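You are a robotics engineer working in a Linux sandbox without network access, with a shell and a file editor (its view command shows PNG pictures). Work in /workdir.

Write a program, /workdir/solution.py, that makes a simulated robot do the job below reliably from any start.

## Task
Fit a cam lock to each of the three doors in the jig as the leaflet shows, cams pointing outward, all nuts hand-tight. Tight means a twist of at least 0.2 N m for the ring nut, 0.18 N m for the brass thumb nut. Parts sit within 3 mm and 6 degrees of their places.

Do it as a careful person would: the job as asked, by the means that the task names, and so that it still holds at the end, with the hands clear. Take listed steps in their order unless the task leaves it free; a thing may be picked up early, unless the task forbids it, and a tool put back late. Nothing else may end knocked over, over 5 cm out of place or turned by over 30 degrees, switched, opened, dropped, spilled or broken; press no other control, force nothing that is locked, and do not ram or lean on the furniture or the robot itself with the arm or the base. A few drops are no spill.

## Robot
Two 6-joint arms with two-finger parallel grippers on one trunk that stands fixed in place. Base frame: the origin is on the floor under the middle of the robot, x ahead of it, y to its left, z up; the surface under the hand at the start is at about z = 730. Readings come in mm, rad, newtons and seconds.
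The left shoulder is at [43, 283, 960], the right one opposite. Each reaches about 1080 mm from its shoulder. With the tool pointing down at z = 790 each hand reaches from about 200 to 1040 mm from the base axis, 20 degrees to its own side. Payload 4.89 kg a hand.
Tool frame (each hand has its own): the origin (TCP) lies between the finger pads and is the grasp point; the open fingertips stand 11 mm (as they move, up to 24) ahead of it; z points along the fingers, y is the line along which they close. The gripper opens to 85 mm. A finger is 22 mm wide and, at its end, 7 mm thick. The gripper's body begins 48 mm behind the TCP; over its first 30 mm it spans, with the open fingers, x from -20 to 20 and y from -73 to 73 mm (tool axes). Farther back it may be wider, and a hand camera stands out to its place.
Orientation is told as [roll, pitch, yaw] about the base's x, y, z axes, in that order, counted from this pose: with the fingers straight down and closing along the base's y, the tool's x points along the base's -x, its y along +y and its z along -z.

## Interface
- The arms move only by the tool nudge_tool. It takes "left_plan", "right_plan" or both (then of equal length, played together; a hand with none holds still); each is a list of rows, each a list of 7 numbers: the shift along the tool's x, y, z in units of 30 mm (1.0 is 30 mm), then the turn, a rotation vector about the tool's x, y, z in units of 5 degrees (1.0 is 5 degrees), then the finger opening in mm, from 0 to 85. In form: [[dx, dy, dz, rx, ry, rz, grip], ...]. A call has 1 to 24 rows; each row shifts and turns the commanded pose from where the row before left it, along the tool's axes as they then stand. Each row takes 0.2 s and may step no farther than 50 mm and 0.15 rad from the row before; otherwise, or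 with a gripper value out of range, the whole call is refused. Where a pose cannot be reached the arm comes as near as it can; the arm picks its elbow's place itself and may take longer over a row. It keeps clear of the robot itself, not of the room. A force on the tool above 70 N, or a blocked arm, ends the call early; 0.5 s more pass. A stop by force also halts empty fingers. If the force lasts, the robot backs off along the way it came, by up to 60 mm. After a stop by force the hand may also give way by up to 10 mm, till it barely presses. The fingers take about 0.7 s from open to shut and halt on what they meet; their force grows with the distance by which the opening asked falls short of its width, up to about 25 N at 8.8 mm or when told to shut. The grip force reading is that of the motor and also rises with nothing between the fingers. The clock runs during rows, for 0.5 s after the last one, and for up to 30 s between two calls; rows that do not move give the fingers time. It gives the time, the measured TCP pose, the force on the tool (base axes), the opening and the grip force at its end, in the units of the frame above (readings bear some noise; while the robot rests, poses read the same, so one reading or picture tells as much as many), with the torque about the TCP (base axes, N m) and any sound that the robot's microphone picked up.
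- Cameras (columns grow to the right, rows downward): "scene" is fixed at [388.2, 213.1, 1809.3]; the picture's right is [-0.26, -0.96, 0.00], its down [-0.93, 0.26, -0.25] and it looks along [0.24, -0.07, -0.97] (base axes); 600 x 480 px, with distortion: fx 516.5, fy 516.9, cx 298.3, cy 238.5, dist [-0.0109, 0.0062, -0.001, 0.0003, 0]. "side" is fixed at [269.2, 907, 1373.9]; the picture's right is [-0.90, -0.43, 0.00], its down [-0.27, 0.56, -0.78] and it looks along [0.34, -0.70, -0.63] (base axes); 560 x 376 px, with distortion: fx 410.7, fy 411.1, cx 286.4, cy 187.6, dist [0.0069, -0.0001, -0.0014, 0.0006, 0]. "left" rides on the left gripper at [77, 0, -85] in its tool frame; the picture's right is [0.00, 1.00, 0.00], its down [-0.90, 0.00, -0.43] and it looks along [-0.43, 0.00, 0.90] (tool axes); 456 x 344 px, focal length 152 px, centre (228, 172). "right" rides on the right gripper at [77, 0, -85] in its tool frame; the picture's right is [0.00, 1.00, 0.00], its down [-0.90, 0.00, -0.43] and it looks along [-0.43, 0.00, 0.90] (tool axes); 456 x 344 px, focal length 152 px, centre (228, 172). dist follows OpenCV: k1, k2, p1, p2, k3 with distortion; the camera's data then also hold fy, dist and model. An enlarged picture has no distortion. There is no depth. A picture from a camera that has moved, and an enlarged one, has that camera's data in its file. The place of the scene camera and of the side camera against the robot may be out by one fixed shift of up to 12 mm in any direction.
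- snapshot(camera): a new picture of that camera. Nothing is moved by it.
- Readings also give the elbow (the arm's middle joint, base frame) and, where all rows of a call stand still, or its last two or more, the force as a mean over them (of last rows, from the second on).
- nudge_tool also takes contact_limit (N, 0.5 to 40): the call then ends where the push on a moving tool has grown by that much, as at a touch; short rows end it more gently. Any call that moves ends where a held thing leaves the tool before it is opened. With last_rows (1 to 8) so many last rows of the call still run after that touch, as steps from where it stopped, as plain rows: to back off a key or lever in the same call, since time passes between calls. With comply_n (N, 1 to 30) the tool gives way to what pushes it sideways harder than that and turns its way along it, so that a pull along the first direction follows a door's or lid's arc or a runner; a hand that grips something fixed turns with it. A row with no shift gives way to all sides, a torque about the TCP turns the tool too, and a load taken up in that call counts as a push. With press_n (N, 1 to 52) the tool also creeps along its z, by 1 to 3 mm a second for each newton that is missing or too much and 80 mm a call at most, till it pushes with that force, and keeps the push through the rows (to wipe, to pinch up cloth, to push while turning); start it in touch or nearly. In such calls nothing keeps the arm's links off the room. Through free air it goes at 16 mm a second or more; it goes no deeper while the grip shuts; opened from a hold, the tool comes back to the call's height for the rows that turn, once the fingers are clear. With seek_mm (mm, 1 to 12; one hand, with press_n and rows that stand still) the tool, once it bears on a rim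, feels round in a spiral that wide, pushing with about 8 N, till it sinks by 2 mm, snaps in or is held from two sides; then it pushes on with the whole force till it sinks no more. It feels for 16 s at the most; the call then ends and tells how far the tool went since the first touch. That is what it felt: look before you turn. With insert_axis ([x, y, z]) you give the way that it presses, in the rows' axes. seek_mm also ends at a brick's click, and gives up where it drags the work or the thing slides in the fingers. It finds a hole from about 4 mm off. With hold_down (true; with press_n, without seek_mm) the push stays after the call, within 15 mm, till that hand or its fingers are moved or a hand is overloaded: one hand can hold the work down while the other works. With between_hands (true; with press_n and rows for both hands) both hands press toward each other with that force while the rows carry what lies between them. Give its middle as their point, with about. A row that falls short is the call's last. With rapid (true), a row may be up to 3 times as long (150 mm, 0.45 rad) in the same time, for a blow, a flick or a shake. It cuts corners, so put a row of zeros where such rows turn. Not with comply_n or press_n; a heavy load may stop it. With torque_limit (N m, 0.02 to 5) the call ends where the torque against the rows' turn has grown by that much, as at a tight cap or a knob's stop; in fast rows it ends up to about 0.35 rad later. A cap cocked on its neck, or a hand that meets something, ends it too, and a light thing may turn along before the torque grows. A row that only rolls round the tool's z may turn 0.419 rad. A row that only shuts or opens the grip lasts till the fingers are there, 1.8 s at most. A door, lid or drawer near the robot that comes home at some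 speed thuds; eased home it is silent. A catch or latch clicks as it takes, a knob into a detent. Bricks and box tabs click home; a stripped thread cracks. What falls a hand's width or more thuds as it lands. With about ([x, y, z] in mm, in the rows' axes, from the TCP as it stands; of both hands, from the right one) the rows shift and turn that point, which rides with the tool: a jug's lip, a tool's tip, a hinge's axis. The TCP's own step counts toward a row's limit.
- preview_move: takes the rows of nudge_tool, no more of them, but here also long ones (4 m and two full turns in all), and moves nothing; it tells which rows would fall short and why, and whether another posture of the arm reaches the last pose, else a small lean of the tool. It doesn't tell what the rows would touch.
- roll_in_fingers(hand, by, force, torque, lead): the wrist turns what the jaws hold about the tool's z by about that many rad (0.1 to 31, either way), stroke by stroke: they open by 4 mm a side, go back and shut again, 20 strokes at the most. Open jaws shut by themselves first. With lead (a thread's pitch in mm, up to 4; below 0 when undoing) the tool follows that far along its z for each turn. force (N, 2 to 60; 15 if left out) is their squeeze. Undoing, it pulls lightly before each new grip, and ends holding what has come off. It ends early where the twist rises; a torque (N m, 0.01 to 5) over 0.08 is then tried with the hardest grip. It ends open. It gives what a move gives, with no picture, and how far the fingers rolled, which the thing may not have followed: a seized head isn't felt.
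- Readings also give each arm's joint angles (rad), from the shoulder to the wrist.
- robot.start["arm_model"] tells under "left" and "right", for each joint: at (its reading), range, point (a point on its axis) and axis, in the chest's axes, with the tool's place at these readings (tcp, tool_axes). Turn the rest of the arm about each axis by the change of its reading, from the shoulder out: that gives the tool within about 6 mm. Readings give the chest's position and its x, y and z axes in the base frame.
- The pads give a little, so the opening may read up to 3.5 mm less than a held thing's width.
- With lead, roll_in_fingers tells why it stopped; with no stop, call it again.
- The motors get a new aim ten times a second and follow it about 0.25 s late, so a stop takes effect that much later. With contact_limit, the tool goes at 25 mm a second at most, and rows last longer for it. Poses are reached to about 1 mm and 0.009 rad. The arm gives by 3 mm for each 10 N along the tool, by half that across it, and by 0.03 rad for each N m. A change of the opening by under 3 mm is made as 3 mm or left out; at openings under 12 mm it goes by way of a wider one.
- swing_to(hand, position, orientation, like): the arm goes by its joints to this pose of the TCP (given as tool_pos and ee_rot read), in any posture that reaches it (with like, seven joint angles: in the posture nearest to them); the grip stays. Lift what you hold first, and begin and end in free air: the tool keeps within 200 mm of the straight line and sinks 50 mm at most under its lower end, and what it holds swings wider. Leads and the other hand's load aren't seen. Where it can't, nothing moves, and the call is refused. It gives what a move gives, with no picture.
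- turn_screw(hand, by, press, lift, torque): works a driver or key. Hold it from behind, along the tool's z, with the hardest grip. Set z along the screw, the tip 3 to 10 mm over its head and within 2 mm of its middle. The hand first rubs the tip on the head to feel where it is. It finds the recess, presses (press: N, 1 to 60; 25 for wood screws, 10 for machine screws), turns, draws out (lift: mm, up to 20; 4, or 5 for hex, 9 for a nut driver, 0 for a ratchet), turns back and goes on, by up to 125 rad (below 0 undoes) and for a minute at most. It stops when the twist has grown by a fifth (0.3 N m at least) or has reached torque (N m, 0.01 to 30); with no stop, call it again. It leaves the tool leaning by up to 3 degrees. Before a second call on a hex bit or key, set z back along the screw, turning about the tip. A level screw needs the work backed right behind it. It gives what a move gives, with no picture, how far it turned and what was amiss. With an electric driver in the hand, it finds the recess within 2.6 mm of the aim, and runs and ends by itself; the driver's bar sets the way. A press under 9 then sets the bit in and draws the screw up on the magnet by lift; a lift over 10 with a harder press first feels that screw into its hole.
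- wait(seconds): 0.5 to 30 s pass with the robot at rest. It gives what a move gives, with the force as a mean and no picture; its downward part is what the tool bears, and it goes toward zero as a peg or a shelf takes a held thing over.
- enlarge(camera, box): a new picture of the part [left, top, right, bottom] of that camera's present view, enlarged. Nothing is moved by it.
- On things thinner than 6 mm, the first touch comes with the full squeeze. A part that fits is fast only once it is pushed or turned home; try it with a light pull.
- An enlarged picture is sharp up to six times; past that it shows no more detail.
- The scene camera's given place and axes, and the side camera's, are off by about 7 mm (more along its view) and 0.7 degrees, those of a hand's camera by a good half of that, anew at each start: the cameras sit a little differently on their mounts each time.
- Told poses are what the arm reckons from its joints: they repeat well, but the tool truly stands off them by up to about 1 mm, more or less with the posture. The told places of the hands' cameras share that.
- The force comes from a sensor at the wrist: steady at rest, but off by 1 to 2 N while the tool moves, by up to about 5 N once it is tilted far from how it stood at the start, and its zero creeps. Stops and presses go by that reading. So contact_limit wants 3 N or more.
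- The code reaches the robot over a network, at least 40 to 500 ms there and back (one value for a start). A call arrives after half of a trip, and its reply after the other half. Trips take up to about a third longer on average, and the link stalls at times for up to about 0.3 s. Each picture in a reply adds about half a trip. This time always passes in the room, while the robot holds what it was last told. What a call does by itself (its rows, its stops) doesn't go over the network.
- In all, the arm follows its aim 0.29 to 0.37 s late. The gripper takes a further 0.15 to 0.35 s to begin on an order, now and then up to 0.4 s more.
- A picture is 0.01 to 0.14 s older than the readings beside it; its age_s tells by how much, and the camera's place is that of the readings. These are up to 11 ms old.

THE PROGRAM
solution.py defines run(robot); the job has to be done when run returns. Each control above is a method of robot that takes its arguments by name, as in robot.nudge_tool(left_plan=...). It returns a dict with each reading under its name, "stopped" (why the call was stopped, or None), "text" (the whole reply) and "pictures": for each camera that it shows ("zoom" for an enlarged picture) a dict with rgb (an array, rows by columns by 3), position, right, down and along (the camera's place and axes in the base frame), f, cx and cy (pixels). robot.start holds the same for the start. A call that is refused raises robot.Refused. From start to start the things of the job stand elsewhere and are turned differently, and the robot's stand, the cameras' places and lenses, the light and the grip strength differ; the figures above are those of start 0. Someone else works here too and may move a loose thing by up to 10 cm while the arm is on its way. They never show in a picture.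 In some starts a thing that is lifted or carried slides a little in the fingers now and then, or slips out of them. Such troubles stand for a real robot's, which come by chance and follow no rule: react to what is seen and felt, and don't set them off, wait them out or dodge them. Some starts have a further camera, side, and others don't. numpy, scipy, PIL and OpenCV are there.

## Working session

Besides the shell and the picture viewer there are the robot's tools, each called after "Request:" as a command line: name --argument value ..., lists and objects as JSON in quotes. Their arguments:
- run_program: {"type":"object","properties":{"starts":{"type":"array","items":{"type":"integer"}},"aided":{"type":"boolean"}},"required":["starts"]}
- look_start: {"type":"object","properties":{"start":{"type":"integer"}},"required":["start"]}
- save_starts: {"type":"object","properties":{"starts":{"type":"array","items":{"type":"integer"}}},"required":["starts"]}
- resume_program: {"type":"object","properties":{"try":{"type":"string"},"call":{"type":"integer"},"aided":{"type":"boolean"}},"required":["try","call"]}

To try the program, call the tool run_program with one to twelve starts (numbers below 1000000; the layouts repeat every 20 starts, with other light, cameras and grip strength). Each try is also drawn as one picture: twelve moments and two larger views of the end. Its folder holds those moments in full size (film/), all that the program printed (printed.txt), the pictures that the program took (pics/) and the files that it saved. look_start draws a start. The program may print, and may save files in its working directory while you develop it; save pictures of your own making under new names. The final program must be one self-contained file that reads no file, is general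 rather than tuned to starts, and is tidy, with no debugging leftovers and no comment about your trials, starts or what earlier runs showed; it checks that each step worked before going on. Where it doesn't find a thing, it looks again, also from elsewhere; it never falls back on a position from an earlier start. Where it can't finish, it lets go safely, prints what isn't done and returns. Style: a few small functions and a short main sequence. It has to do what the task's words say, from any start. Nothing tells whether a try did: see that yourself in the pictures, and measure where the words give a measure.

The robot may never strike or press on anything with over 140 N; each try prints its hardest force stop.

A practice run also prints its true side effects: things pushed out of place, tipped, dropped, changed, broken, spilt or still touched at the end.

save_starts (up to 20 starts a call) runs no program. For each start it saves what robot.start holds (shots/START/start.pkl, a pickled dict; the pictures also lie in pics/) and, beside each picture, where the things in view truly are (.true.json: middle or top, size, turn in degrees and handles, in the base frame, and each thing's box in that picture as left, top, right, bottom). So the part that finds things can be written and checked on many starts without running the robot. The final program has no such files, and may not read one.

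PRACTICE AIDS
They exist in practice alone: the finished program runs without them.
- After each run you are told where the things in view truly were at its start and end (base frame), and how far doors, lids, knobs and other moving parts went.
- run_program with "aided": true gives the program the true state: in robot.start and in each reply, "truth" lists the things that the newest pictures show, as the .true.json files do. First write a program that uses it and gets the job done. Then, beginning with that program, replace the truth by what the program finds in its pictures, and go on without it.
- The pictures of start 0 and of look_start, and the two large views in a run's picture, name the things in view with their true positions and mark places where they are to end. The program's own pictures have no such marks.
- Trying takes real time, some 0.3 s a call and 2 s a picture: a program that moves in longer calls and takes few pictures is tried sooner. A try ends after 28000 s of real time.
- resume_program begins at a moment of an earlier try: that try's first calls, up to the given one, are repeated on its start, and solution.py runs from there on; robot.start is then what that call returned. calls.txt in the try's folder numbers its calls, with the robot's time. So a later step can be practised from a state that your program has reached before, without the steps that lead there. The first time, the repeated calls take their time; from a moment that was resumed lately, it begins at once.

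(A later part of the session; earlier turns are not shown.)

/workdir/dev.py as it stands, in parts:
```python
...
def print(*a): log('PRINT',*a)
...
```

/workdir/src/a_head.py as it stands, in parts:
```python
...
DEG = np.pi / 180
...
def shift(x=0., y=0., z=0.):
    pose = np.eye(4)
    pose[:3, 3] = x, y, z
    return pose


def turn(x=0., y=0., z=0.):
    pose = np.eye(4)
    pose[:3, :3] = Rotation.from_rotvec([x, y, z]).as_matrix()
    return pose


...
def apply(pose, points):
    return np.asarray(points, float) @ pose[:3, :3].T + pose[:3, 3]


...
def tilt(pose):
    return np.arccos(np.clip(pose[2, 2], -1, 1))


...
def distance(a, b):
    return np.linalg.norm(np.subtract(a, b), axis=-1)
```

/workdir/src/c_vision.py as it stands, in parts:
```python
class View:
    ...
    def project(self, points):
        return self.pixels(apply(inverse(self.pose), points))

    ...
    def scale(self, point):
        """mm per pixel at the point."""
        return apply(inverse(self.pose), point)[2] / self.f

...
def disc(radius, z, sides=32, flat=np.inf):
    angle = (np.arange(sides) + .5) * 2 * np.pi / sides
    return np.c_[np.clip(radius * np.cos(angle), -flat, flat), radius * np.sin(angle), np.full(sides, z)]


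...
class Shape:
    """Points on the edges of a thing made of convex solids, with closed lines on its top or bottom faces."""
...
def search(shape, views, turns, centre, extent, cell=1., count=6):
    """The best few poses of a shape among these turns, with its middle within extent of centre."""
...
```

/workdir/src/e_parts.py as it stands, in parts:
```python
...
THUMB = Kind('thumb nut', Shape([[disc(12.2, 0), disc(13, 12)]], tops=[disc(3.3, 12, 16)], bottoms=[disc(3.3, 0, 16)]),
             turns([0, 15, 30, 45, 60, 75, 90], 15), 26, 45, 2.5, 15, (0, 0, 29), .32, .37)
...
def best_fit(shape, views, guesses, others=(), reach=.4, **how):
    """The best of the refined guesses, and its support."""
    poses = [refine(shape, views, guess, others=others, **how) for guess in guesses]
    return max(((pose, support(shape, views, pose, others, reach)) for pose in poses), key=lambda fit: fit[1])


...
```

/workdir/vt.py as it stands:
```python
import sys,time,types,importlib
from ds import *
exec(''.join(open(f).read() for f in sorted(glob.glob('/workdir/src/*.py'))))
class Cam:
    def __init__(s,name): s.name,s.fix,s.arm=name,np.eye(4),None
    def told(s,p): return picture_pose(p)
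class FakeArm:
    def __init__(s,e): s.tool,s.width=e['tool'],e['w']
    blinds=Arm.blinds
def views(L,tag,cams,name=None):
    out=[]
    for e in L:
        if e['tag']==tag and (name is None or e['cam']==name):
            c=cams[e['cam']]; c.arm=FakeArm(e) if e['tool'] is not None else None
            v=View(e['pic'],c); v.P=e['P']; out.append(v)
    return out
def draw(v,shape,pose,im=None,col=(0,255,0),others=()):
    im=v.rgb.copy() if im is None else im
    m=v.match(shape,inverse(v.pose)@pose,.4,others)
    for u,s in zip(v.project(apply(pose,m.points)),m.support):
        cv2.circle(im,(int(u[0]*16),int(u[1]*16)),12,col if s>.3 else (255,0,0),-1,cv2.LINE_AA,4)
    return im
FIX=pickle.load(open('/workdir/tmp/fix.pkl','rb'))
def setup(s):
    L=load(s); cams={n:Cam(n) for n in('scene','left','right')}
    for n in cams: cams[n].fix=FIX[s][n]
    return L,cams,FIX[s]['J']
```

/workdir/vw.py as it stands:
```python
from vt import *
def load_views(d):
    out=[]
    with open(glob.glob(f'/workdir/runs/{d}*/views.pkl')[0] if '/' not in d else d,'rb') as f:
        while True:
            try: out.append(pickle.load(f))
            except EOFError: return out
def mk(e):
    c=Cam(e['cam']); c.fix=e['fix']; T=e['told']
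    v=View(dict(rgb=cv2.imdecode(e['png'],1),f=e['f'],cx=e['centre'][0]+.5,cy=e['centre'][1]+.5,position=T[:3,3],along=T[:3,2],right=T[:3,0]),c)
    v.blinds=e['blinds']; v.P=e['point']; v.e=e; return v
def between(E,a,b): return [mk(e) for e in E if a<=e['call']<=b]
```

```bash
cd /workdir && awk '$1>=1290 && $1<=1535' runs/023_start118/out.txt | grep -v "spin\b" | cut -c1-200 | head -70
```

```text
1290 2258 locate cam [ 696.4 -117.6  747.9] t1.4 y-90.0 | true d[-0.4 -0.4  1.1] y-90.0 t0 [0.48]
1290 2258 plan right open 32 lean 0 slant 1 roll 15 tip [0.  0.  0.5]
1295 2268 picked [ 709.7 -117.1  768.7] F[ 0.   0.4 -0.1] T[-0.03 -0.01  0.  ] w20.0/43
1299 2274 seat [0.71 0.22 0.  ] y-0.4 [0.71 0.22 0.  ] y-0.4 [0.57]
1301 2277 hold [-0.37  0.03 -0.32] [-0.01 -0.09  0.02] [0.53, 0.53] w 20.0
1302 2283   > nudge_tool {'contact_limit': 4} ['stopped in row 23 (right hand): CONTACT']
1302 2283 mounted, gap 0.03 [529.3 143.4 795. ] F[-0.2  0.3  0. ] T[ 0.   -0.05  0.  ] w20.0/43
1310 2293 locate cam [526.7 129.4 773.9] t7.3 y-8.9 | true d[ 0.3 -0.4  0.1] y-9.0 t6 [0.5]
1311 2293 DONE cam 0 door z756 y-1 cam z774 y0 t6 barrel z768 y-1 ring z765 y174
1311 2293 STATE done
1311 2293 ===== thumb nut 2 None
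1317 2303 locate thumb nut [ 567.3 -165.6  743.7] t0.7 y3.4 | true d[-0.3 -0.4  0.3] y-171.0 t0 [0.63]
1317 2303 plan right open 38 lean 0 slant 1 roll 10 tip [0.  0.  4.5]
1321 2312 picked [ 566.7 -165.5  765.9] F[-0.3  0.3  0.1] T[-0.03 -0.06  0.  ] w26.0/43
1322 2314   > nudge_tool {} ['stopped in row 5 (right hand): the held thing left the tool; the commanded pose is now the measured one']
1322 2314 PRINT Trying again: the right arm was stopped in row 5 (right hand): the held thing left the tool.
1330 2327 locate thumb nut NONE [0.24]
1338 2333 survey 3 missing [] bad []
1338 2333 ===== thumb nut 2 None
1344 2346 locate thumb nut [ 583.6 -185.5  740.7] t0.3 y0.4 | true d[-0.6 -0.5  3.3] y-147.0 t180 [0.54]
1344 2346 plan right None
1344 2346 plan right open 38 lean 36 slant 36 roll -3 tip [-7.2 -1.9 13.1]
1349 2358 picked [ 590.  -183.2  767.7] F[-1.3 -1.4 -2.8] T[ 0.15  0.08 -0.08] w24.4/43
1351 2365   > nudge_tool {'contact_limit': 4} ['stopped in row 12 (right hand): CONTACT']
1353 2369 put down thumb nut [ 480.2 -180.1  732.9] t0.2 y-0.0 | true d[-0.2  0.1  3.1] y-145.0 t180
1359 2377 locate thumb nut [ 479.9 -179.8  733. ] t0.3 y-0.6 | true d[ 0.1 -0.2  3. ] y-145.0 t180 [0.53]
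1359 2377 plan right open 38 lean 0 slant 0 roll 15 tip [0.  0.  4.5]
1363 2386 picked [ 479.8 -179.6  755.3] F[-0.2  0.5 -0.3] T[-0.02 -0.01  0.  ] w26.0/43
1367 2392 seat [1.32 0.95 0.  ] y0.0 [1.32 0.95 0.  ] y0.0 [0.51]
1369 2395 hold [0.13 0.11 0.14] [-0.    0.16  0.  ] [0.4, 0.45] w 26.0
1374 2407 mounted, gap -2.58 [727.3 112.9 804.4] F[-0.7  0.1 -0.1] T[-0.01 -0.08  0.01] w26.0/43
1429 2605 PRINT Trying again: the thumb nut does not take.
1437 2616 locate thumb nut [727.1 113.4 781.7] t0.5 y-0.6 | true d[-0.1 -0.4  3.3] y-179.0 t180 [0.52]
1447 2626 survey 3 missing [] bad []
1447 2626 ===== thumb nut 2 None
1453 2640 locate thumb nut [727.4 113.1 782.4] t0.2 y-3.2 | true d[-0.4 -0.1  2.6] y-179.0 t180 [0.45]
1453 2640 plan left open 38 lean 0 slant 0 roll -11 tip [0.  0.  2.5]
1461 2655 picked [726.9 111.5 803.3] F[0.4 0.7 1.3] T[-0.11  0.06 -0.01] w26.5/43
1465 2661 seat [1.   0.35 0.  ] y0.0 [1.   0.35 0.  ] y0.0 [0.44]
1467 2663 hold [-0.01  0.03  0.12] [ 0.    0.24 -0.  ] [0.41, 0.46] w 26.5
1472 2675 mounted, gap -2.41 [726.3 112.1 803.2] F[0. 0. 1.] T[-0.04  0.04 -0.01] w26.5/43
1527 2854 PRINT Trying again: the thumb nut does not take.
1535 2864 locate thumb nut [726.3 112.  782.4] t0.7 y-0.7 | true d[ 0.7 -0.   2.6] y102.0 t180 [0.48]
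```

```bash
cd /workdir && grep -h "locate" runs/*/out.txt | grep -E "t(1[2-8][0-9]|[6-9][0-9]|1[01][0-9]) \[" | grep -v "lock barrel" | awk '{print $4,$5,$(NF-1)}' | sort | uniq -c; echo; grep -l "locate ring.* t1[5-8][0-9] \[" runs/*/out.txt; echo; awk '$1>=1809 && $1<=2122' runs/023_start118/out.txt | grep -v "spin\b" | cut -c1-170 | head -50; echo; grep -c "left the tool;" runs/02[23]*/out.txt | tr '\n' ' ' | sed 's/runs.//g; s/.out.txt//g'
```

```text
     12 thumb nut t180


1809 3580 PRINT Trying again: the thumb nut does not take.
1817 3590 locate thumb nut [726.2 112.2 782.2] t1.1 y-2.6 | true d[ 0.8 -0.2  2.8] y-152.0 t180 [0.47]
1825 3597 survey 3 missing [] bad []
1825 3597 ===== thumb nut 2 None
1831 3611 locate thumb nut [726.7 111.9 782.4] t0.4 y2.0 | true d[0.3 0.1 2.6] y-152.0 t180 [0.47]
1831 3611 plan left open 38 lean 0 slant 0 roll -16 tip [0.  0.  2.5]
1838 3624 picked [726.9 111.9 802.6] F[0.6 0.7 1.9] T[-0.15  0.1  -0.03] w24.4/43
1842 3629 seat [1.1  0.38 0.  ] y0.0 [1.1  0.38 0.  ] y0.0 [0.44]
1844 3632 PRINT Trying again: the thumb nut has slid in the fingers.
1846 3640   > nudge_tool {'contact_limit': 4} ['stopped in row 14 (left hand): CONTACT']
1848 3643 put down thumb nut [699.7  19.6 730.8] t0.2 y40.1 | true d[-1.7 -1.6  5.2] y-118.0 t180
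1854 3650 locate thumb nut NONE [0.19]
1863 3656 survey 3 missing [] bad []
1863 3656 ===== thumb nut 2 None
1869 3669 locate thumb nut [ 617.3 -261.5  743.6] t0.7 y0.2 | true d[-0.3 -0.5  0.4] y-64.0 t0 [0.62]
1869 3669 plan right open 38 lean 0 slant 1 roll 2 tip [0.  0.  4.5]
1877 3684 picked [ 616.9 -261.4  765.6] F[-0.1  0.7 -0.6] T[-0.08  0.01  0.  ] w24.4/42
1881 3691 seat [1.29 0.58 0.  ] y0.0 [1.29 0.58 0.  ] y0.0 [0.51]
1883 3694 hold [-0.05  0.08 -0.02] [ 0.    0.05 -0.  ] [0.48, 0.49] w 24.4
1888 3704   > nudge_tool {'contact_limit': 4} ['stopped in row 13 (right hand): CONTACT']
1888 3704 mounted, gap 6.05 [727.3 112.8 812.5] F[-1.1  0.2  0.7] T[-0.04 -0.03 -0.02] w24.4/43
1924 3827   > nudge_tool {'press_n': 4, 'torque_limit': 0.08} ['stopped in row 7 (right hand): the torque grew by the amount asked; the commanded pose is now the measured
1951 3861 PRINT Trying again: the thumb nut does not get tight.
1959 3872 locate thumb nut [727.1 112.7 784.8] t0.4 y-5.8 | true d[-0.1  0.3  0.2] y-142.0 t0 [0.6]
1959 3872 ===== thumb nut 2 begun
1959 3872 plan right open 38 lean 0 slant 0 roll -9 tip [0.  0.  2.5]
1963 3883 picked [727.7 113.  805.5] F[-0.4  0.6 -0.1] T[-0.09 -0.04 -0.03] w26.5/43
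1964 3884   > nudge_tool {'press_n': 4, 'torque_limit': 0.08} ['stopped in row 2 (right hand): the torque grew by the amount asked; the commanded pose is now the measured
1991 3919 PRINT Trying again: the thumb nut does not get tight.
1999 3930 locate thumb nut [726.1 112.8 784.7] t0.4 y-0.5 | true d[-0.1  0.2  0.3] y55.0 t0 [0.59]
1999 3930 ===== thumb nut 2 begun
1999 3930 plan right open 38 lean 0 slant 0 roll 30 tip [0.  0.  2.5]
2004 3942 picked [726.6 112.7 805.7] F[-0.5  0.  -0.4] T[ 0.   -0.06 -0.01] w26.0/43
2005 3944   > nudge_tool {'press_n': 4, 'torque_limit': 0.08} ['stopped in row 3 (right hand): the torque grew by the amount asked; the commanded pose is now the measured
2032 3979 PRINT Trying again: the thumb nut does not get tight.
2040 3989 locate thumb nut [726.3 112.8 784.7] t0.4 y-2.0 | true d[-0.3  0.2  0.3] y-98.0 t0 [0.6]
2040 3989 ===== thumb nut 2 begun
2040 3989 plan right open 38 lean 0 slant 0 roll 32 tip [0.  0.  2.5]
2048 4005 picked [726.8 112.7 805.8] F[-0.5  0.5  0.1] T[-0.06 -0.05  0.03] w26.5/42
2049 4006   > nudge_tool {'press_n': 4, 'torque_limit': 0.08} ['stopped in row 2 (right hand): the torque grew by the amount asked; the commanded pose is now the measured
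2076 4042 PRINT Trying again: the thumb nut does not get tight.
2084 4052 locate thumb nut [726.1 112.8 784.6] t0.8 y-2.0 | true d[-0.1  0.2  0.4] y103.0 t0 [0.6]
2084 4052 ===== thumb nut 2 begun
2084 4052 plan right open 38 lean 0 slant 1 roll 32 tip [0.  0.  2.5]
2088 4062 picked [726.2 113.2 804.3] F[-0.3  0.1 -0.3] T[ 0.04 -0.02  0.01] w24.7/43
2089 4064   > nudge_tool {'press_n': 4, 'torque_limit': 0.08} ['stopped in row 2 (right hand): the torque grew by the amount asked; the commanded pose is now the measured
2116 4099 PRINT Stopped: the thumb nut does not get tight. Not done: thumb nut 1, thumb nut 2, thumb nut 3
2120 4107 END 0 door z756 y-1 cam z775 y-1 t5 barrel z768 y-1 ring z765 y174
2121 4107 END 1 barrel z768 y1 door z756 y0 cam z775 y1 t4 ring z765 y12
2122 4107 END 2 barrel z768 y-56 door z756 y-1 cam z775 y-56 ring z765 y-79 brass z785 y-37

022_start100:4 022_start101:0 022_start102:2 022_start103:0 022_start104:0 022_start105:0 022_start106:2 022_start107:5 022_start108:0 022_start109:8 023_start110:2 023_start111:1 023_start112:2 023_start113:0 023_start114:0 023_start115:0 023_start116:0 023_start117:0 023_start118:2 023_start119:4 023_start123:0 023_start124:0 
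```

```bash
cd /workdir && cat > t28.py <<'E'
from vw import *
E=load_views('023_start118')
V=between(E,1311,1317)[-3:]+between(E,1353,1359)[-3:]
ims=[]
for v in V:
    u=v.project(v.P).astype(int); r=int(22/v.scale(v.P)); ims.append(cv2.resize(np.pad(v.rgb,((r,r),(r,r),(0,0)))[u[1]:u[1]+2*r,u[0]:u[0]+2*r],(330,330),interpolation=cv2.INTER_CUBIC))
cv2.imwrite('tmp/a.png',np.vstack([np.hstack(ims[:3]),np.hstack(ims[3:])])[...,::-1])
print([t for t in V[-1].e['truth'] if 'thumb' in t['name']])
E
OMP_NUM_THREADS=1 python3 t28.py
```

```text
[{'name': 'brass thumb nut', 'centre': [689.0, -42.0, 736.0], 'size': [26.0, 26.0, 12.0], 'yaw': 177.0, 'tilt': 0, 'foot_top_z': [730.0, 742.0]}, {'name': 'brass thumb nut', 'centre': [480.0, -180.0, 736.0], 'size': [26.0, 26.0, 12.0], 'yaw': -145.0, 'tilt': 180, 'foot_top_z': [730.0, 742.0]}, {'name': 'brass thumb nut', 'centre': [617.0, -262.0, 744.0], 'size': [26.0, 26.0, 12.0], 'yaw': -64.0, 'tilt': 0, 'foot_top_z': [738.0, 750.0]}]
```

View /workdir/tmp/a.png

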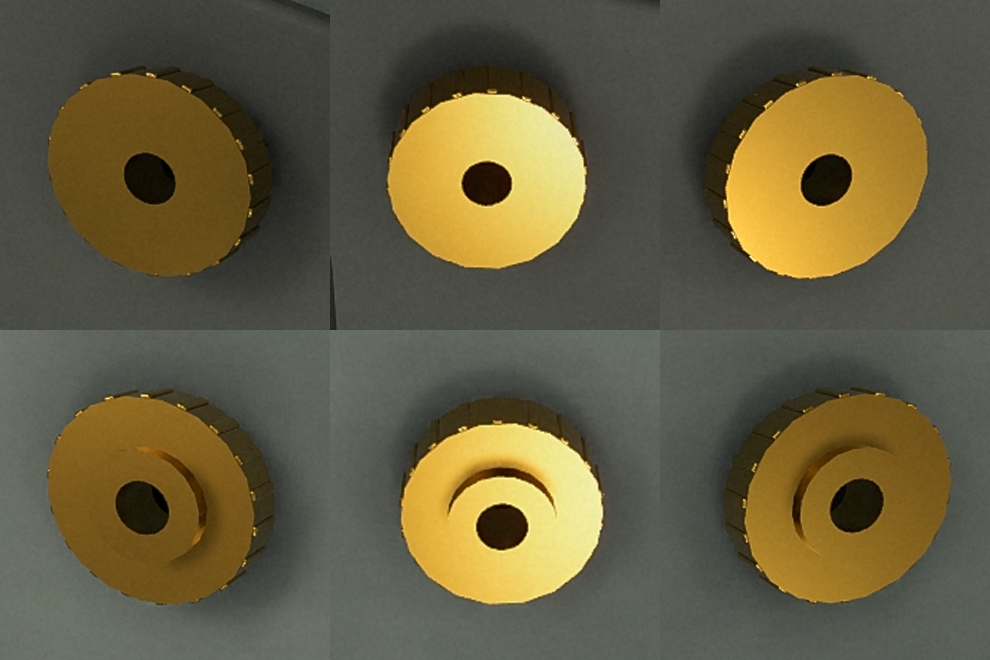

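```bash
cd /workdir && awk '$1>=1920 && $1<=1951' runs/023_start118/out.txt | cut -c1-120 | head -40; grep -n -E "TIGHT|DONE ring|=====.*ring|barrel err" runs/023_start118/out.txt | cut -c1-150; cat > t29.py <<'E'
from vw import *
E=load_views('023_start118'); last=None
for e in E:
    if e['call']<800 or not e['truth']: continue
    s=' '.join('%s z%.0f y%.0f t%d'%(t['name'].split()[-2 if 'nut' in t['name'] else -1],t['centre'][2],t['yaw'],t['tilt']) for t in sorted(e['truth'],key=lambda t:t['name']) if distance(t['centre'][:2],[727,113])<20)
    if s!=last and s: print(e['call'],e['by'],s); last=s
E
OMP_NUM_THREADS=1 python3 t29.py | awk 'NF>=14' | tail -32 | cut -c1-150
```

```text
1924 3827   > nudge_tool {'press_n': 4, 'torque_limit': 0.08} ['stopped in row 7 (right hand): the torque grew by the am
1924 3827 spin 315 z805.3 F [-0.9  0.5  0.9] T-0.13 w24.4
1930 3836 spin 7 z805.4 F [-0.8  1.  -1. ] T0.07 w24.4
1931 3837 spin 7 z805.4 F [-2.2 -0.1 -0.5] T0.07 w24.4
1932 3839 spin 7 z805.4 F [-1.9  0.3 -0.5] T0.07 w24.4
1933 3840 spin 7 z805.5 F [-2.4  0.6 -0.4] T0.06 w24.4
1934 3841 spin 7 z805.4 F [-1.2  0.9 -0.4] T-0.01 w24.4
1935 3842 spin 7 z805.4 F [-1.5  0.3 -0.3] T0.03 w24.4
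1936 3843 spin 7 z805.3 F [-2.   0.8 -0.5] T0.06 w24.4
1937 3845 spin 7 z805.3 F [-2.1  0.9 -0.5] T0.04 w24.4
1938 3846 spin 7 z805.4 F [-2.3  0.4 -0.6] T0.03 w24.4
1939 3847 spin 7 z805.2 F [-1.   1.  -0.7] T-0.02 w24.4
1940 3848 spin 7 z805.1 F [-1.2  1.  -0.8] T0.08 w24.4
1941 3849 spin 7 z805.1 F [-2.3  0.5 -0.7] T0.08 w24.4
1942 3850 spin 7 z805.2 F [-1.9  0.5 -0.2] T0.04 w24.4
1943 3852 spin 7 z805.2 F [-1.7 -0.7 -0.9] T-0.02 w24.4
1944 3853 spin 7 z805.2 F [-1.7  0.2 -0.4] T0.04 w24.4
1945 3854 spin 7 z805.1 F [-4.  -1.7  0.3] T0.10 w24.4
1946 3855 spin 7 z805.1 F [-3.2 -1.4  0.1] T0.06 w24.4
1947 3856 spin 7 z805.1 F [-2.6 -1.7  0.2] T0.02 w24.4
1948 3858 spin 7 z805.1 F [-3.  -2.6  0.2] T0.03 w24.4
1949 3859 spin 7 z805.1 F [-3.6 -2.7  0. ] T0.09 w24.4
1950 3860 spin 7 z805.1 F [-3.5 -2.3 -0.3] T0.09 w24.4
1951 3861 spin 7 z805.1 F [-3.1 -2.4 -0.3] T0.03 w24.4
1951 3861 PRINT Trying again: the thumb nut does not get tight.
136:867 1427 ===== ring nut 2 None
160:948 1630 barrel err -9.2 [0.59] true d[-0.2  0.1 -0.2] y-18.0 t0 jig -9.1
162:950 1633 barrel err -8.62 [0.56] true d[-0.3 -0.1 -0.2] y-17.0 t0 jig -9.1
164:952 1635 barrel err -8.08 [0.58] true d[-0.1 -0.1 -0.3] y-17.0 t0 jig -9.1
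166:954 1637 barrel err -4.93 [0.56] true d[ 0.  -0.1 -0.3] y-14.0 t0 jig -9.1
168:956 1640 barrel err -3.61 [0.58] true d[ 0.2 -0.1 -0.3] y-13.0 t0 jig -9.1
181:969 1657 TIGHT ring nut 0.43 26.0 42.8
182:971 1659 barrel err -0.73 [0.56] true d[ 0.1  0.3 -0.4] y-10.0 t0 jig -9.1
184:980 1670 DONE ring nut 2 barrel z768 y-1 door z756 y0 ring z765 y-49
186:980 1670 ===== ring nut 1 None
204:1043 1826 barrel err -4.86 [0.56] true d[-0.  -0.5 -0.3] y-14.0 t0 jig -9.1
206:1045 1829 barrel err 2.04 [0.57] true d[ 0.5  0.2 -0.3] y-7.0 t0 jig -9.1
212:1051 1837 TIGHT ring nut 0.49 26.0 42.8
213:1053 1840 barrel err 0.95 [0.59] true d[-0.1 -0.5 -0.4] y-8.0 t0 jig -9.1
215:1062 1850 DONE ring nut 1 barrel z768 y1 door z756 y0 ring z765 y12
217:1062 1850 ===== ring nut 0 None
224:1124 1925 ===== ring nut 0 None
249:1203 2121 barrel err 1.32 [0.54] true d[ 0.4 -0.  -0.1] y172.0 t0 jig -9.1
255:1209 2129 TIGHT ring nut 0.47 26.0 42.9
256:1211 2131 barrel err -0.9 [0.6] true d[-0.  -0.3 -0.1] y170.0 t0 jig -9.1
258:1220 2142 DONE ring nut 0 door z756 y-1 barrel z768 y-1 ring z765 y174
1236 check_hold barrel z768 y-10 t0 cam z803 y-9 t3 ring z765 y-58 t0
1245 close_views barrel z768 y-10 t0 cam z775 y-9 t3 ring z765 y-58 t0
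1369 check_hold thumb z807 y-63 t179 barrel z768 y-10 t0 cam z775 y-9 t3 ring z765 y-58 t0
1433 close_views thumb z785 y-179 t180 barrel z768 y-11 t0 cam z775 y-17 t0 ring z765 y-59 t0
1463 close_views barrel z768 y-11 t0 cam z775 y-17 t0 ring z765 y-59 t0
1467 check_hold thumb z807 y-140 t180 barrel z768 y-11 t0 cam z775 y-17 t0 ring z765 y-59 t0
1531 close_views thumb z785 y102 t180 barrel z768 y-12 t0 cam z775 y-18 t0 ring z765 y-60 t0
1555 close_views barrel z768 y-12 t0 cam z775 y-18 t0 ring z765 y-60 t0
1559 check_hold thumb z806 y139 t180 barrel z768 y-12 t0 cam z775 y-18 t0 ring z765 y-60 t0
1623 close_views thumb z785 y28 t180 barrel z768 y-13 t0 cam z775 y-19 t0 ring z765 y-60 t0
1650 close_views barrel z768 y-13 t0 cam z775 y-19 t0 ring z765 y-60 t0
1654 check_hold thumb z807 y68 t179 barrel z768 y-13 t0 cam z775 y-19 t0 ring z765 y-60 t0
1718 close_views thumb z785 y-62 t180 barrel z768 y-12 t0 cam z775 y-18 t0 ring z765 y-52 t0
1745 close_views barrel z768 y-12 t0 cam z775 y-18 t0 ring z765 y-52 t0
1749 check_hold thumb z807 y-22 t180 barrel z768 y-12 t0 cam z775 y-18 t0 ring z765 y-52 t0
1813 close_views thumb z785 y-152 t180 barrel z768 y-17 t0 cam z775 y-23 t0 ring z765 y-56 t0
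1840 close_views barrel z768 y-17 t0 cam z775 y-23 t0 ring z765 y-56 t0
1844 check_hold thumb z807 y-122 t178 barrel z768 y-17 t0 cam z775 y-23 t0 ring z765 y-56 t0
1850 close_views barrel z768 y-17 t0 cam z775 y-23 t0 ring z765 y-56 t0
1883 check_hold thumb z804 y13 t0 barrel z768 y-17 t0 cam z775 y-23 t0 ring z765 y-56 t0
1955 close_views thumb z785 y-142 t0 barrel z768 y-164 t0 cam z775 y-164 t0 ring z765 y163 t0
1995 close_views thumb z785 y55 t0 barrel z768 y34 t0 cam z775 y34 t0 ring z765 y12 t0
2036 close_views thumb z785 y-98 t0 barrel z768 y-118 t0 cam z775 y-118 t0 ring z765 y-141 t0
2080 close_views thumb z785 y103 t0 barrel z768 y83 t0 cam z775 y83 t0 ring z765 y60 t0
```

```bash
cd /workdir && cat > t30.py <<'E'
from vw import *
S={'old':THUMB.shape,
   'boss':Shape([[disc(13,3),disc(13,12)],[disc(6.5,0),disc(6.5,3)]],tops=[disc(3.3,12,16)],bottoms=[disc(3.3,0,16)]),
   'noboss':Shape([[disc(13,3),disc(13,12)]],tops=[disc(3.3,12,16)],bottoms=[disc(3.3,0,16)]),
   'taper':Shape([[disc(12.6,3),disc(12.8,12)]],tops=[disc(3.3,12,16)],bottoms=[disc(3.3,0,16)])}
FL=shift(z=15)@turn(x=np.pi)
def sets(E):
    G=[];cur=[]
    for e in E:
        if e['by']=='close_views' and (not cur or distance(cur[0]['point'],e['point'])<.01): cur.append(e)
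        else:
            if len(cur)>=3: G.append(cur)
            cur=[e] if e['by']=='close_views' else []
    return G
if __name__=='__main__':
  for d in sys.argv[1:]:
    for g in sets(load_views(d)):
        T=[t for t in g[-1]['truth'] or [] if 'thumb' in t['name'] and distance(t['centre'],g[0]['point'])<12]
        if not T: continue
        t=T[0]; V=[mk(e) for e in g]; row=[]
        for n,sh in S.items():
            gs=search(sh,V,THUMB.turns,g[0]['point'],(12,12,12),1.4,4)
            p,b=best_fit(sh,V,gs,reaches=(2.8,2,1,.7,.5,.4)); q,c=best_fit(sh,V,[p@FL],reaches=(2,1,.7,.5,.4))
            w=q if t['tilt']>90 else p
            row.append('%s %.2f/%.2f dz%.1f t%.0f'%(n,b,c,t['centre'][2]-apply(w,[0,0,6])[2],tilt(w)/DEG))
        print(d[-3:],g[0]['call'],'t%3d'%t['tilt'],' | '.join(row),flush=True)
E
(OMP_NUM_THREADS=1 python3 t30.py 023_start118 023_start119 > tmp/s0.txt 2>&1 &  OMP_NUM_THREADS=1 python3 t30.py 023_start111 023_start113 022_start103 022_start104 > tmp/s1.txt 2>&1; wait); cat tmp/s0.txt tmp/s1.txt | cut -c1-170; grep -h -A12 "===== \(thumb\|ring\)" runs/02[23]*/out.txt | awk '/=====/{k=$4} /mounted/{print k, int($5+20.5)-20}' | sort | uniq -c
```

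```text
118 1313 t  0 old 0.62/0.36 dz0.3 t0 | boss 0.63/0.39 dz0.4 t0 | noboss 0.63/0.53 dz0.4 t0 | taper 0.50/0.37 dz0.2 t2
118 1340 t180 old 0.54/0.34 dz1.4 t171 | boss 0.56/0.52 dz0.4 t180 | noboss 0.56/0.68 dz0.3 t180 | taper 0.42/0.44 dz-0.5 t177
118 1355 t180 old 0.53/0.34 dz1.1 t171 | boss 0.54/0.50 dz0.1 t180 | noboss 0.54/0.65 dz0.0 t180 | taper 0.44/0.45 dz-0.7 t177
118 1433 t180 old 0.50/0.32 dz0.4 t179 | boss 0.53/0.48 dz0.3 t180 | noboss 0.53/0.63 dz0.3 t180 | taper 0.39/0.39 dz-0.5 t177
118 1449 t180 old 0.45/0.28 dz0.3 t179 | boss 0.46/0.44 dz-0.3 t179 | noboss 0.46/0.53 dz-0.4 t180 | taper 0.39/0.41 dz-0.8 t177
118 1531 t180 old 0.46/0.33 dz0.7 t171 | boss 0.47/0.44 dz-0.3 t179 | noboss 0.47/0.55 dz-0.4 t180 | taper 0.38/0.40 dz-0.8 t177
118 1545 t180 old 0.44/0.27 dz0.5 t180 | boss 0.46/0.43 dz-0.2 t178 | noboss 0.46/0.53 dz-0.3 t180 | taper 0.39/0.40 dz-0.7 t177
118 1623 t180 old 0.41/0.30 dz0.9 t173 | boss 0.42/0.41 dz-0.1 t179 | noboss 0.42/0.49 dz-0.1 t179 | taper 0.34/0.38 dz-0.5 t177
118 1638 t180 old 0.47/0.32 dz0.9 t173 | boss 0.51/0.48 dz-0.5 t179 | noboss 0.51/0.60 dz-0.6 t180 | taper 0.41/0.43 dz-1.2 t177
118 1718 t180 old 0.49/0.29 dz0.4 t179 | boss 0.51/0.47 dz-0.3 t179 | noboss 0.51/0.61 dz-0.4 t180 | taper 0.40/0.41 dz-1.0 t177
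118 1732 t180 old 0.45/0.28 dz0.3 t175 | boss 0.48/0.46 dz-0.6 t179 | noboss 0.48/0.57 dz-0.8 t180 | taper 0.40/0.42 dz-1.3 t178
118 1813 t180 old 0.46/0.33 dz0.8 t171 | boss 0.47/0.43 dz-0.2 t178 | noboss 0.47/0.54 dz-0.3 t180 | taper 0.38/0.39 dz-0.8 t177
118 1827 t180 old 0.47/0.28 dz0.6 t176 | boss 0.50/0.46 dz-0.3 t178 | noboss 0.50/0.57 dz-0.4 t180 | taper 0.39/0.42 dz-0.8 t177
118 1865 t  0 old 0.62/0.36 dz0.4 t1 | boss 0.63/0.39 dz0.5 t0 | noboss 0.63/0.53 dz0.5 t0 | taper 0.51/0.37 dz0.2 t2
118 1955 t  0 old 0.59/0.35 dz0.2 t0 | boss 0.63/0.38 dz0.2 t0 | noboss 0.63/0.53 dz0.2 t0 | taper 0.49/0.36 dz0.0 t2
118 1995 t  0 old 0.58/0.34 dz0.3 t0 | boss 0.60/0.37 dz0.3 t0 | noboss 0.60/0.51 dz0.3 t0 | taper 0.47/0.35 dz0.1 t1
118 2036 t  0 old 0.60/0.34 dz0.3 t0 | boss 0.62/0.38 dz0.3 t0 | noboss 0.62/0.52 dz0.3 t0 | taper 0.49/0.34 dz0.1 t2
118 2080 t  0 old 0.59/0.34 dz0.4 t1 | boss 0.63/0.39 dz0.4 t0 | noboss 0.63/0.54 dz0.4 t0 | taper 0.48/0.36 dz0.2 t2
119 985 t  0 old 0.64/0.37 dz-0.1 t1 | boss 0.67/0.41 dz-0.1 t0 | noboss 0.67/0.57 dz-0.1 t0 | taper 0.51/0.38 dz-0.2 t2
119 1057 t  0 old 0.59/0.35 dz-0.3 t1 | boss 0.63/0.39 dz-0.2 t0 | noboss 0.63/0.54 dz-0.2 t0 | taper 0.50/0.37 dz-0.4 t2
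119 1064 t  0 old 0.64/0.37 dz-0.3 t0 | boss 0.66/0.40 dz-0.2 t0 | noboss 0.66/0.55 dz-0.2 t0 | taper 0.52/0.38 dz-0.5 t2
119 1139 t  0 old 0.57/0.35 dz-0.5 t0 | boss 0.61/0.36 dz-0.5 t0 | noboss 0.61/0.50 dz-0.5 t0 | taper 0.50/0.37 dz-0.6 t2
119 1146 t  0 old 0.62/0.35 dz-0.3 t1 | boss 0.64/0.39 dz-0.3 t0 | noboss 0.64/0.54 dz-0.3 t0 | taper 0.52/0.38 dz-0.4 t1
119 1173 t  0 old 0.63/0.35 dz0.2 t1 | boss 0.64/0.40 dz0.2 t1 | noboss 0.64/0.55 dz0.2 t1 | taper 0.51/0.39 dz0.0 t2
111 1647 t  0 old 0.62/0.36 dz0.1 t1 | boss 0.64/0.39 dz0.2 t1 | noboss 0.64/0.53 dz0.2 t1 | taper 0.50/0.37 dz-0.0 t3
111 1719 t  0 old 0.57/0.35 dz0.0 t1 | boss 0.58/0.36 dz0.1 t0 | noboss 0.58/0.49 dz0.1 t0 | taper 0.46/0.35 dz-0.1 t1
111 1726 t 20 old 0.60/0.28 dz0.1 t20 | boss 0.68/0.42 dz0.2 t20 | noboss 0.68/0.58 dz0.2 t20 | taper 0.56/0.44 dz-0.1 t19
111 1798 t  0 old 0.58/0.36 dz0.0 t1 | boss 0.60/0.37 dz0.0 t0 | noboss 0.60/0.51 dz0.0 t0 | taper 0.48/0.35 dz-0.0 t1
111 1823 t  0 old 0.62/0.38 dz0.1 t1 | boss 0.63/0.38 dz0.1 t1 | noboss 0.63/0.53 dz0.1 t1 | taper 0.50/0.38 dz0.1 t2
113 979 t  0 old 0.64/0.36 dz-0.3 t1 | boss 0.66/0.40 dz-0.3 t1 | noboss 0.66/0.55 dz-0.3 t1 | taper 0.52/0.39 dz-0.6 t2
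113 1053 t  0 old 0.61/0.36 dz-0.1 t0 | boss 0.63/0.38 dz-0.1 t0 | noboss 0.63/0.53 dz-0.1 t0 | taper 0.51/0.38 dz-0.3 t2
113 1060 t  0 old 0.66/0.38 dz-0.2 t0 | boss 0.69/0.43 dz-0.1 t0 | noboss 0.69/0.59 dz-0.1 t0 | taper 0.53/0.39 dz-0.4 t2
113 1132 t  0 old 0.56/0.33 dz0.0 t0 | boss 0.60/0.35 dz0.0 t0 | noboss 0.60/0.49 dz0.0 t0 | taper 0.48/0.36 dz-0.1 t2
113 1139 t  0 old 0.65/0.38 dz0.1 t0 | boss 0.68/0.42 dz0.1 t0 | noboss 0.68/0.57 dz0.1 t0 | taper 0.50/0.38 dz-0.1 t2
     22 ring 10
      9 ring 9
      4 thumb -2
      1 thumb -3
     11 thumb 6
     10 thumb 7
```

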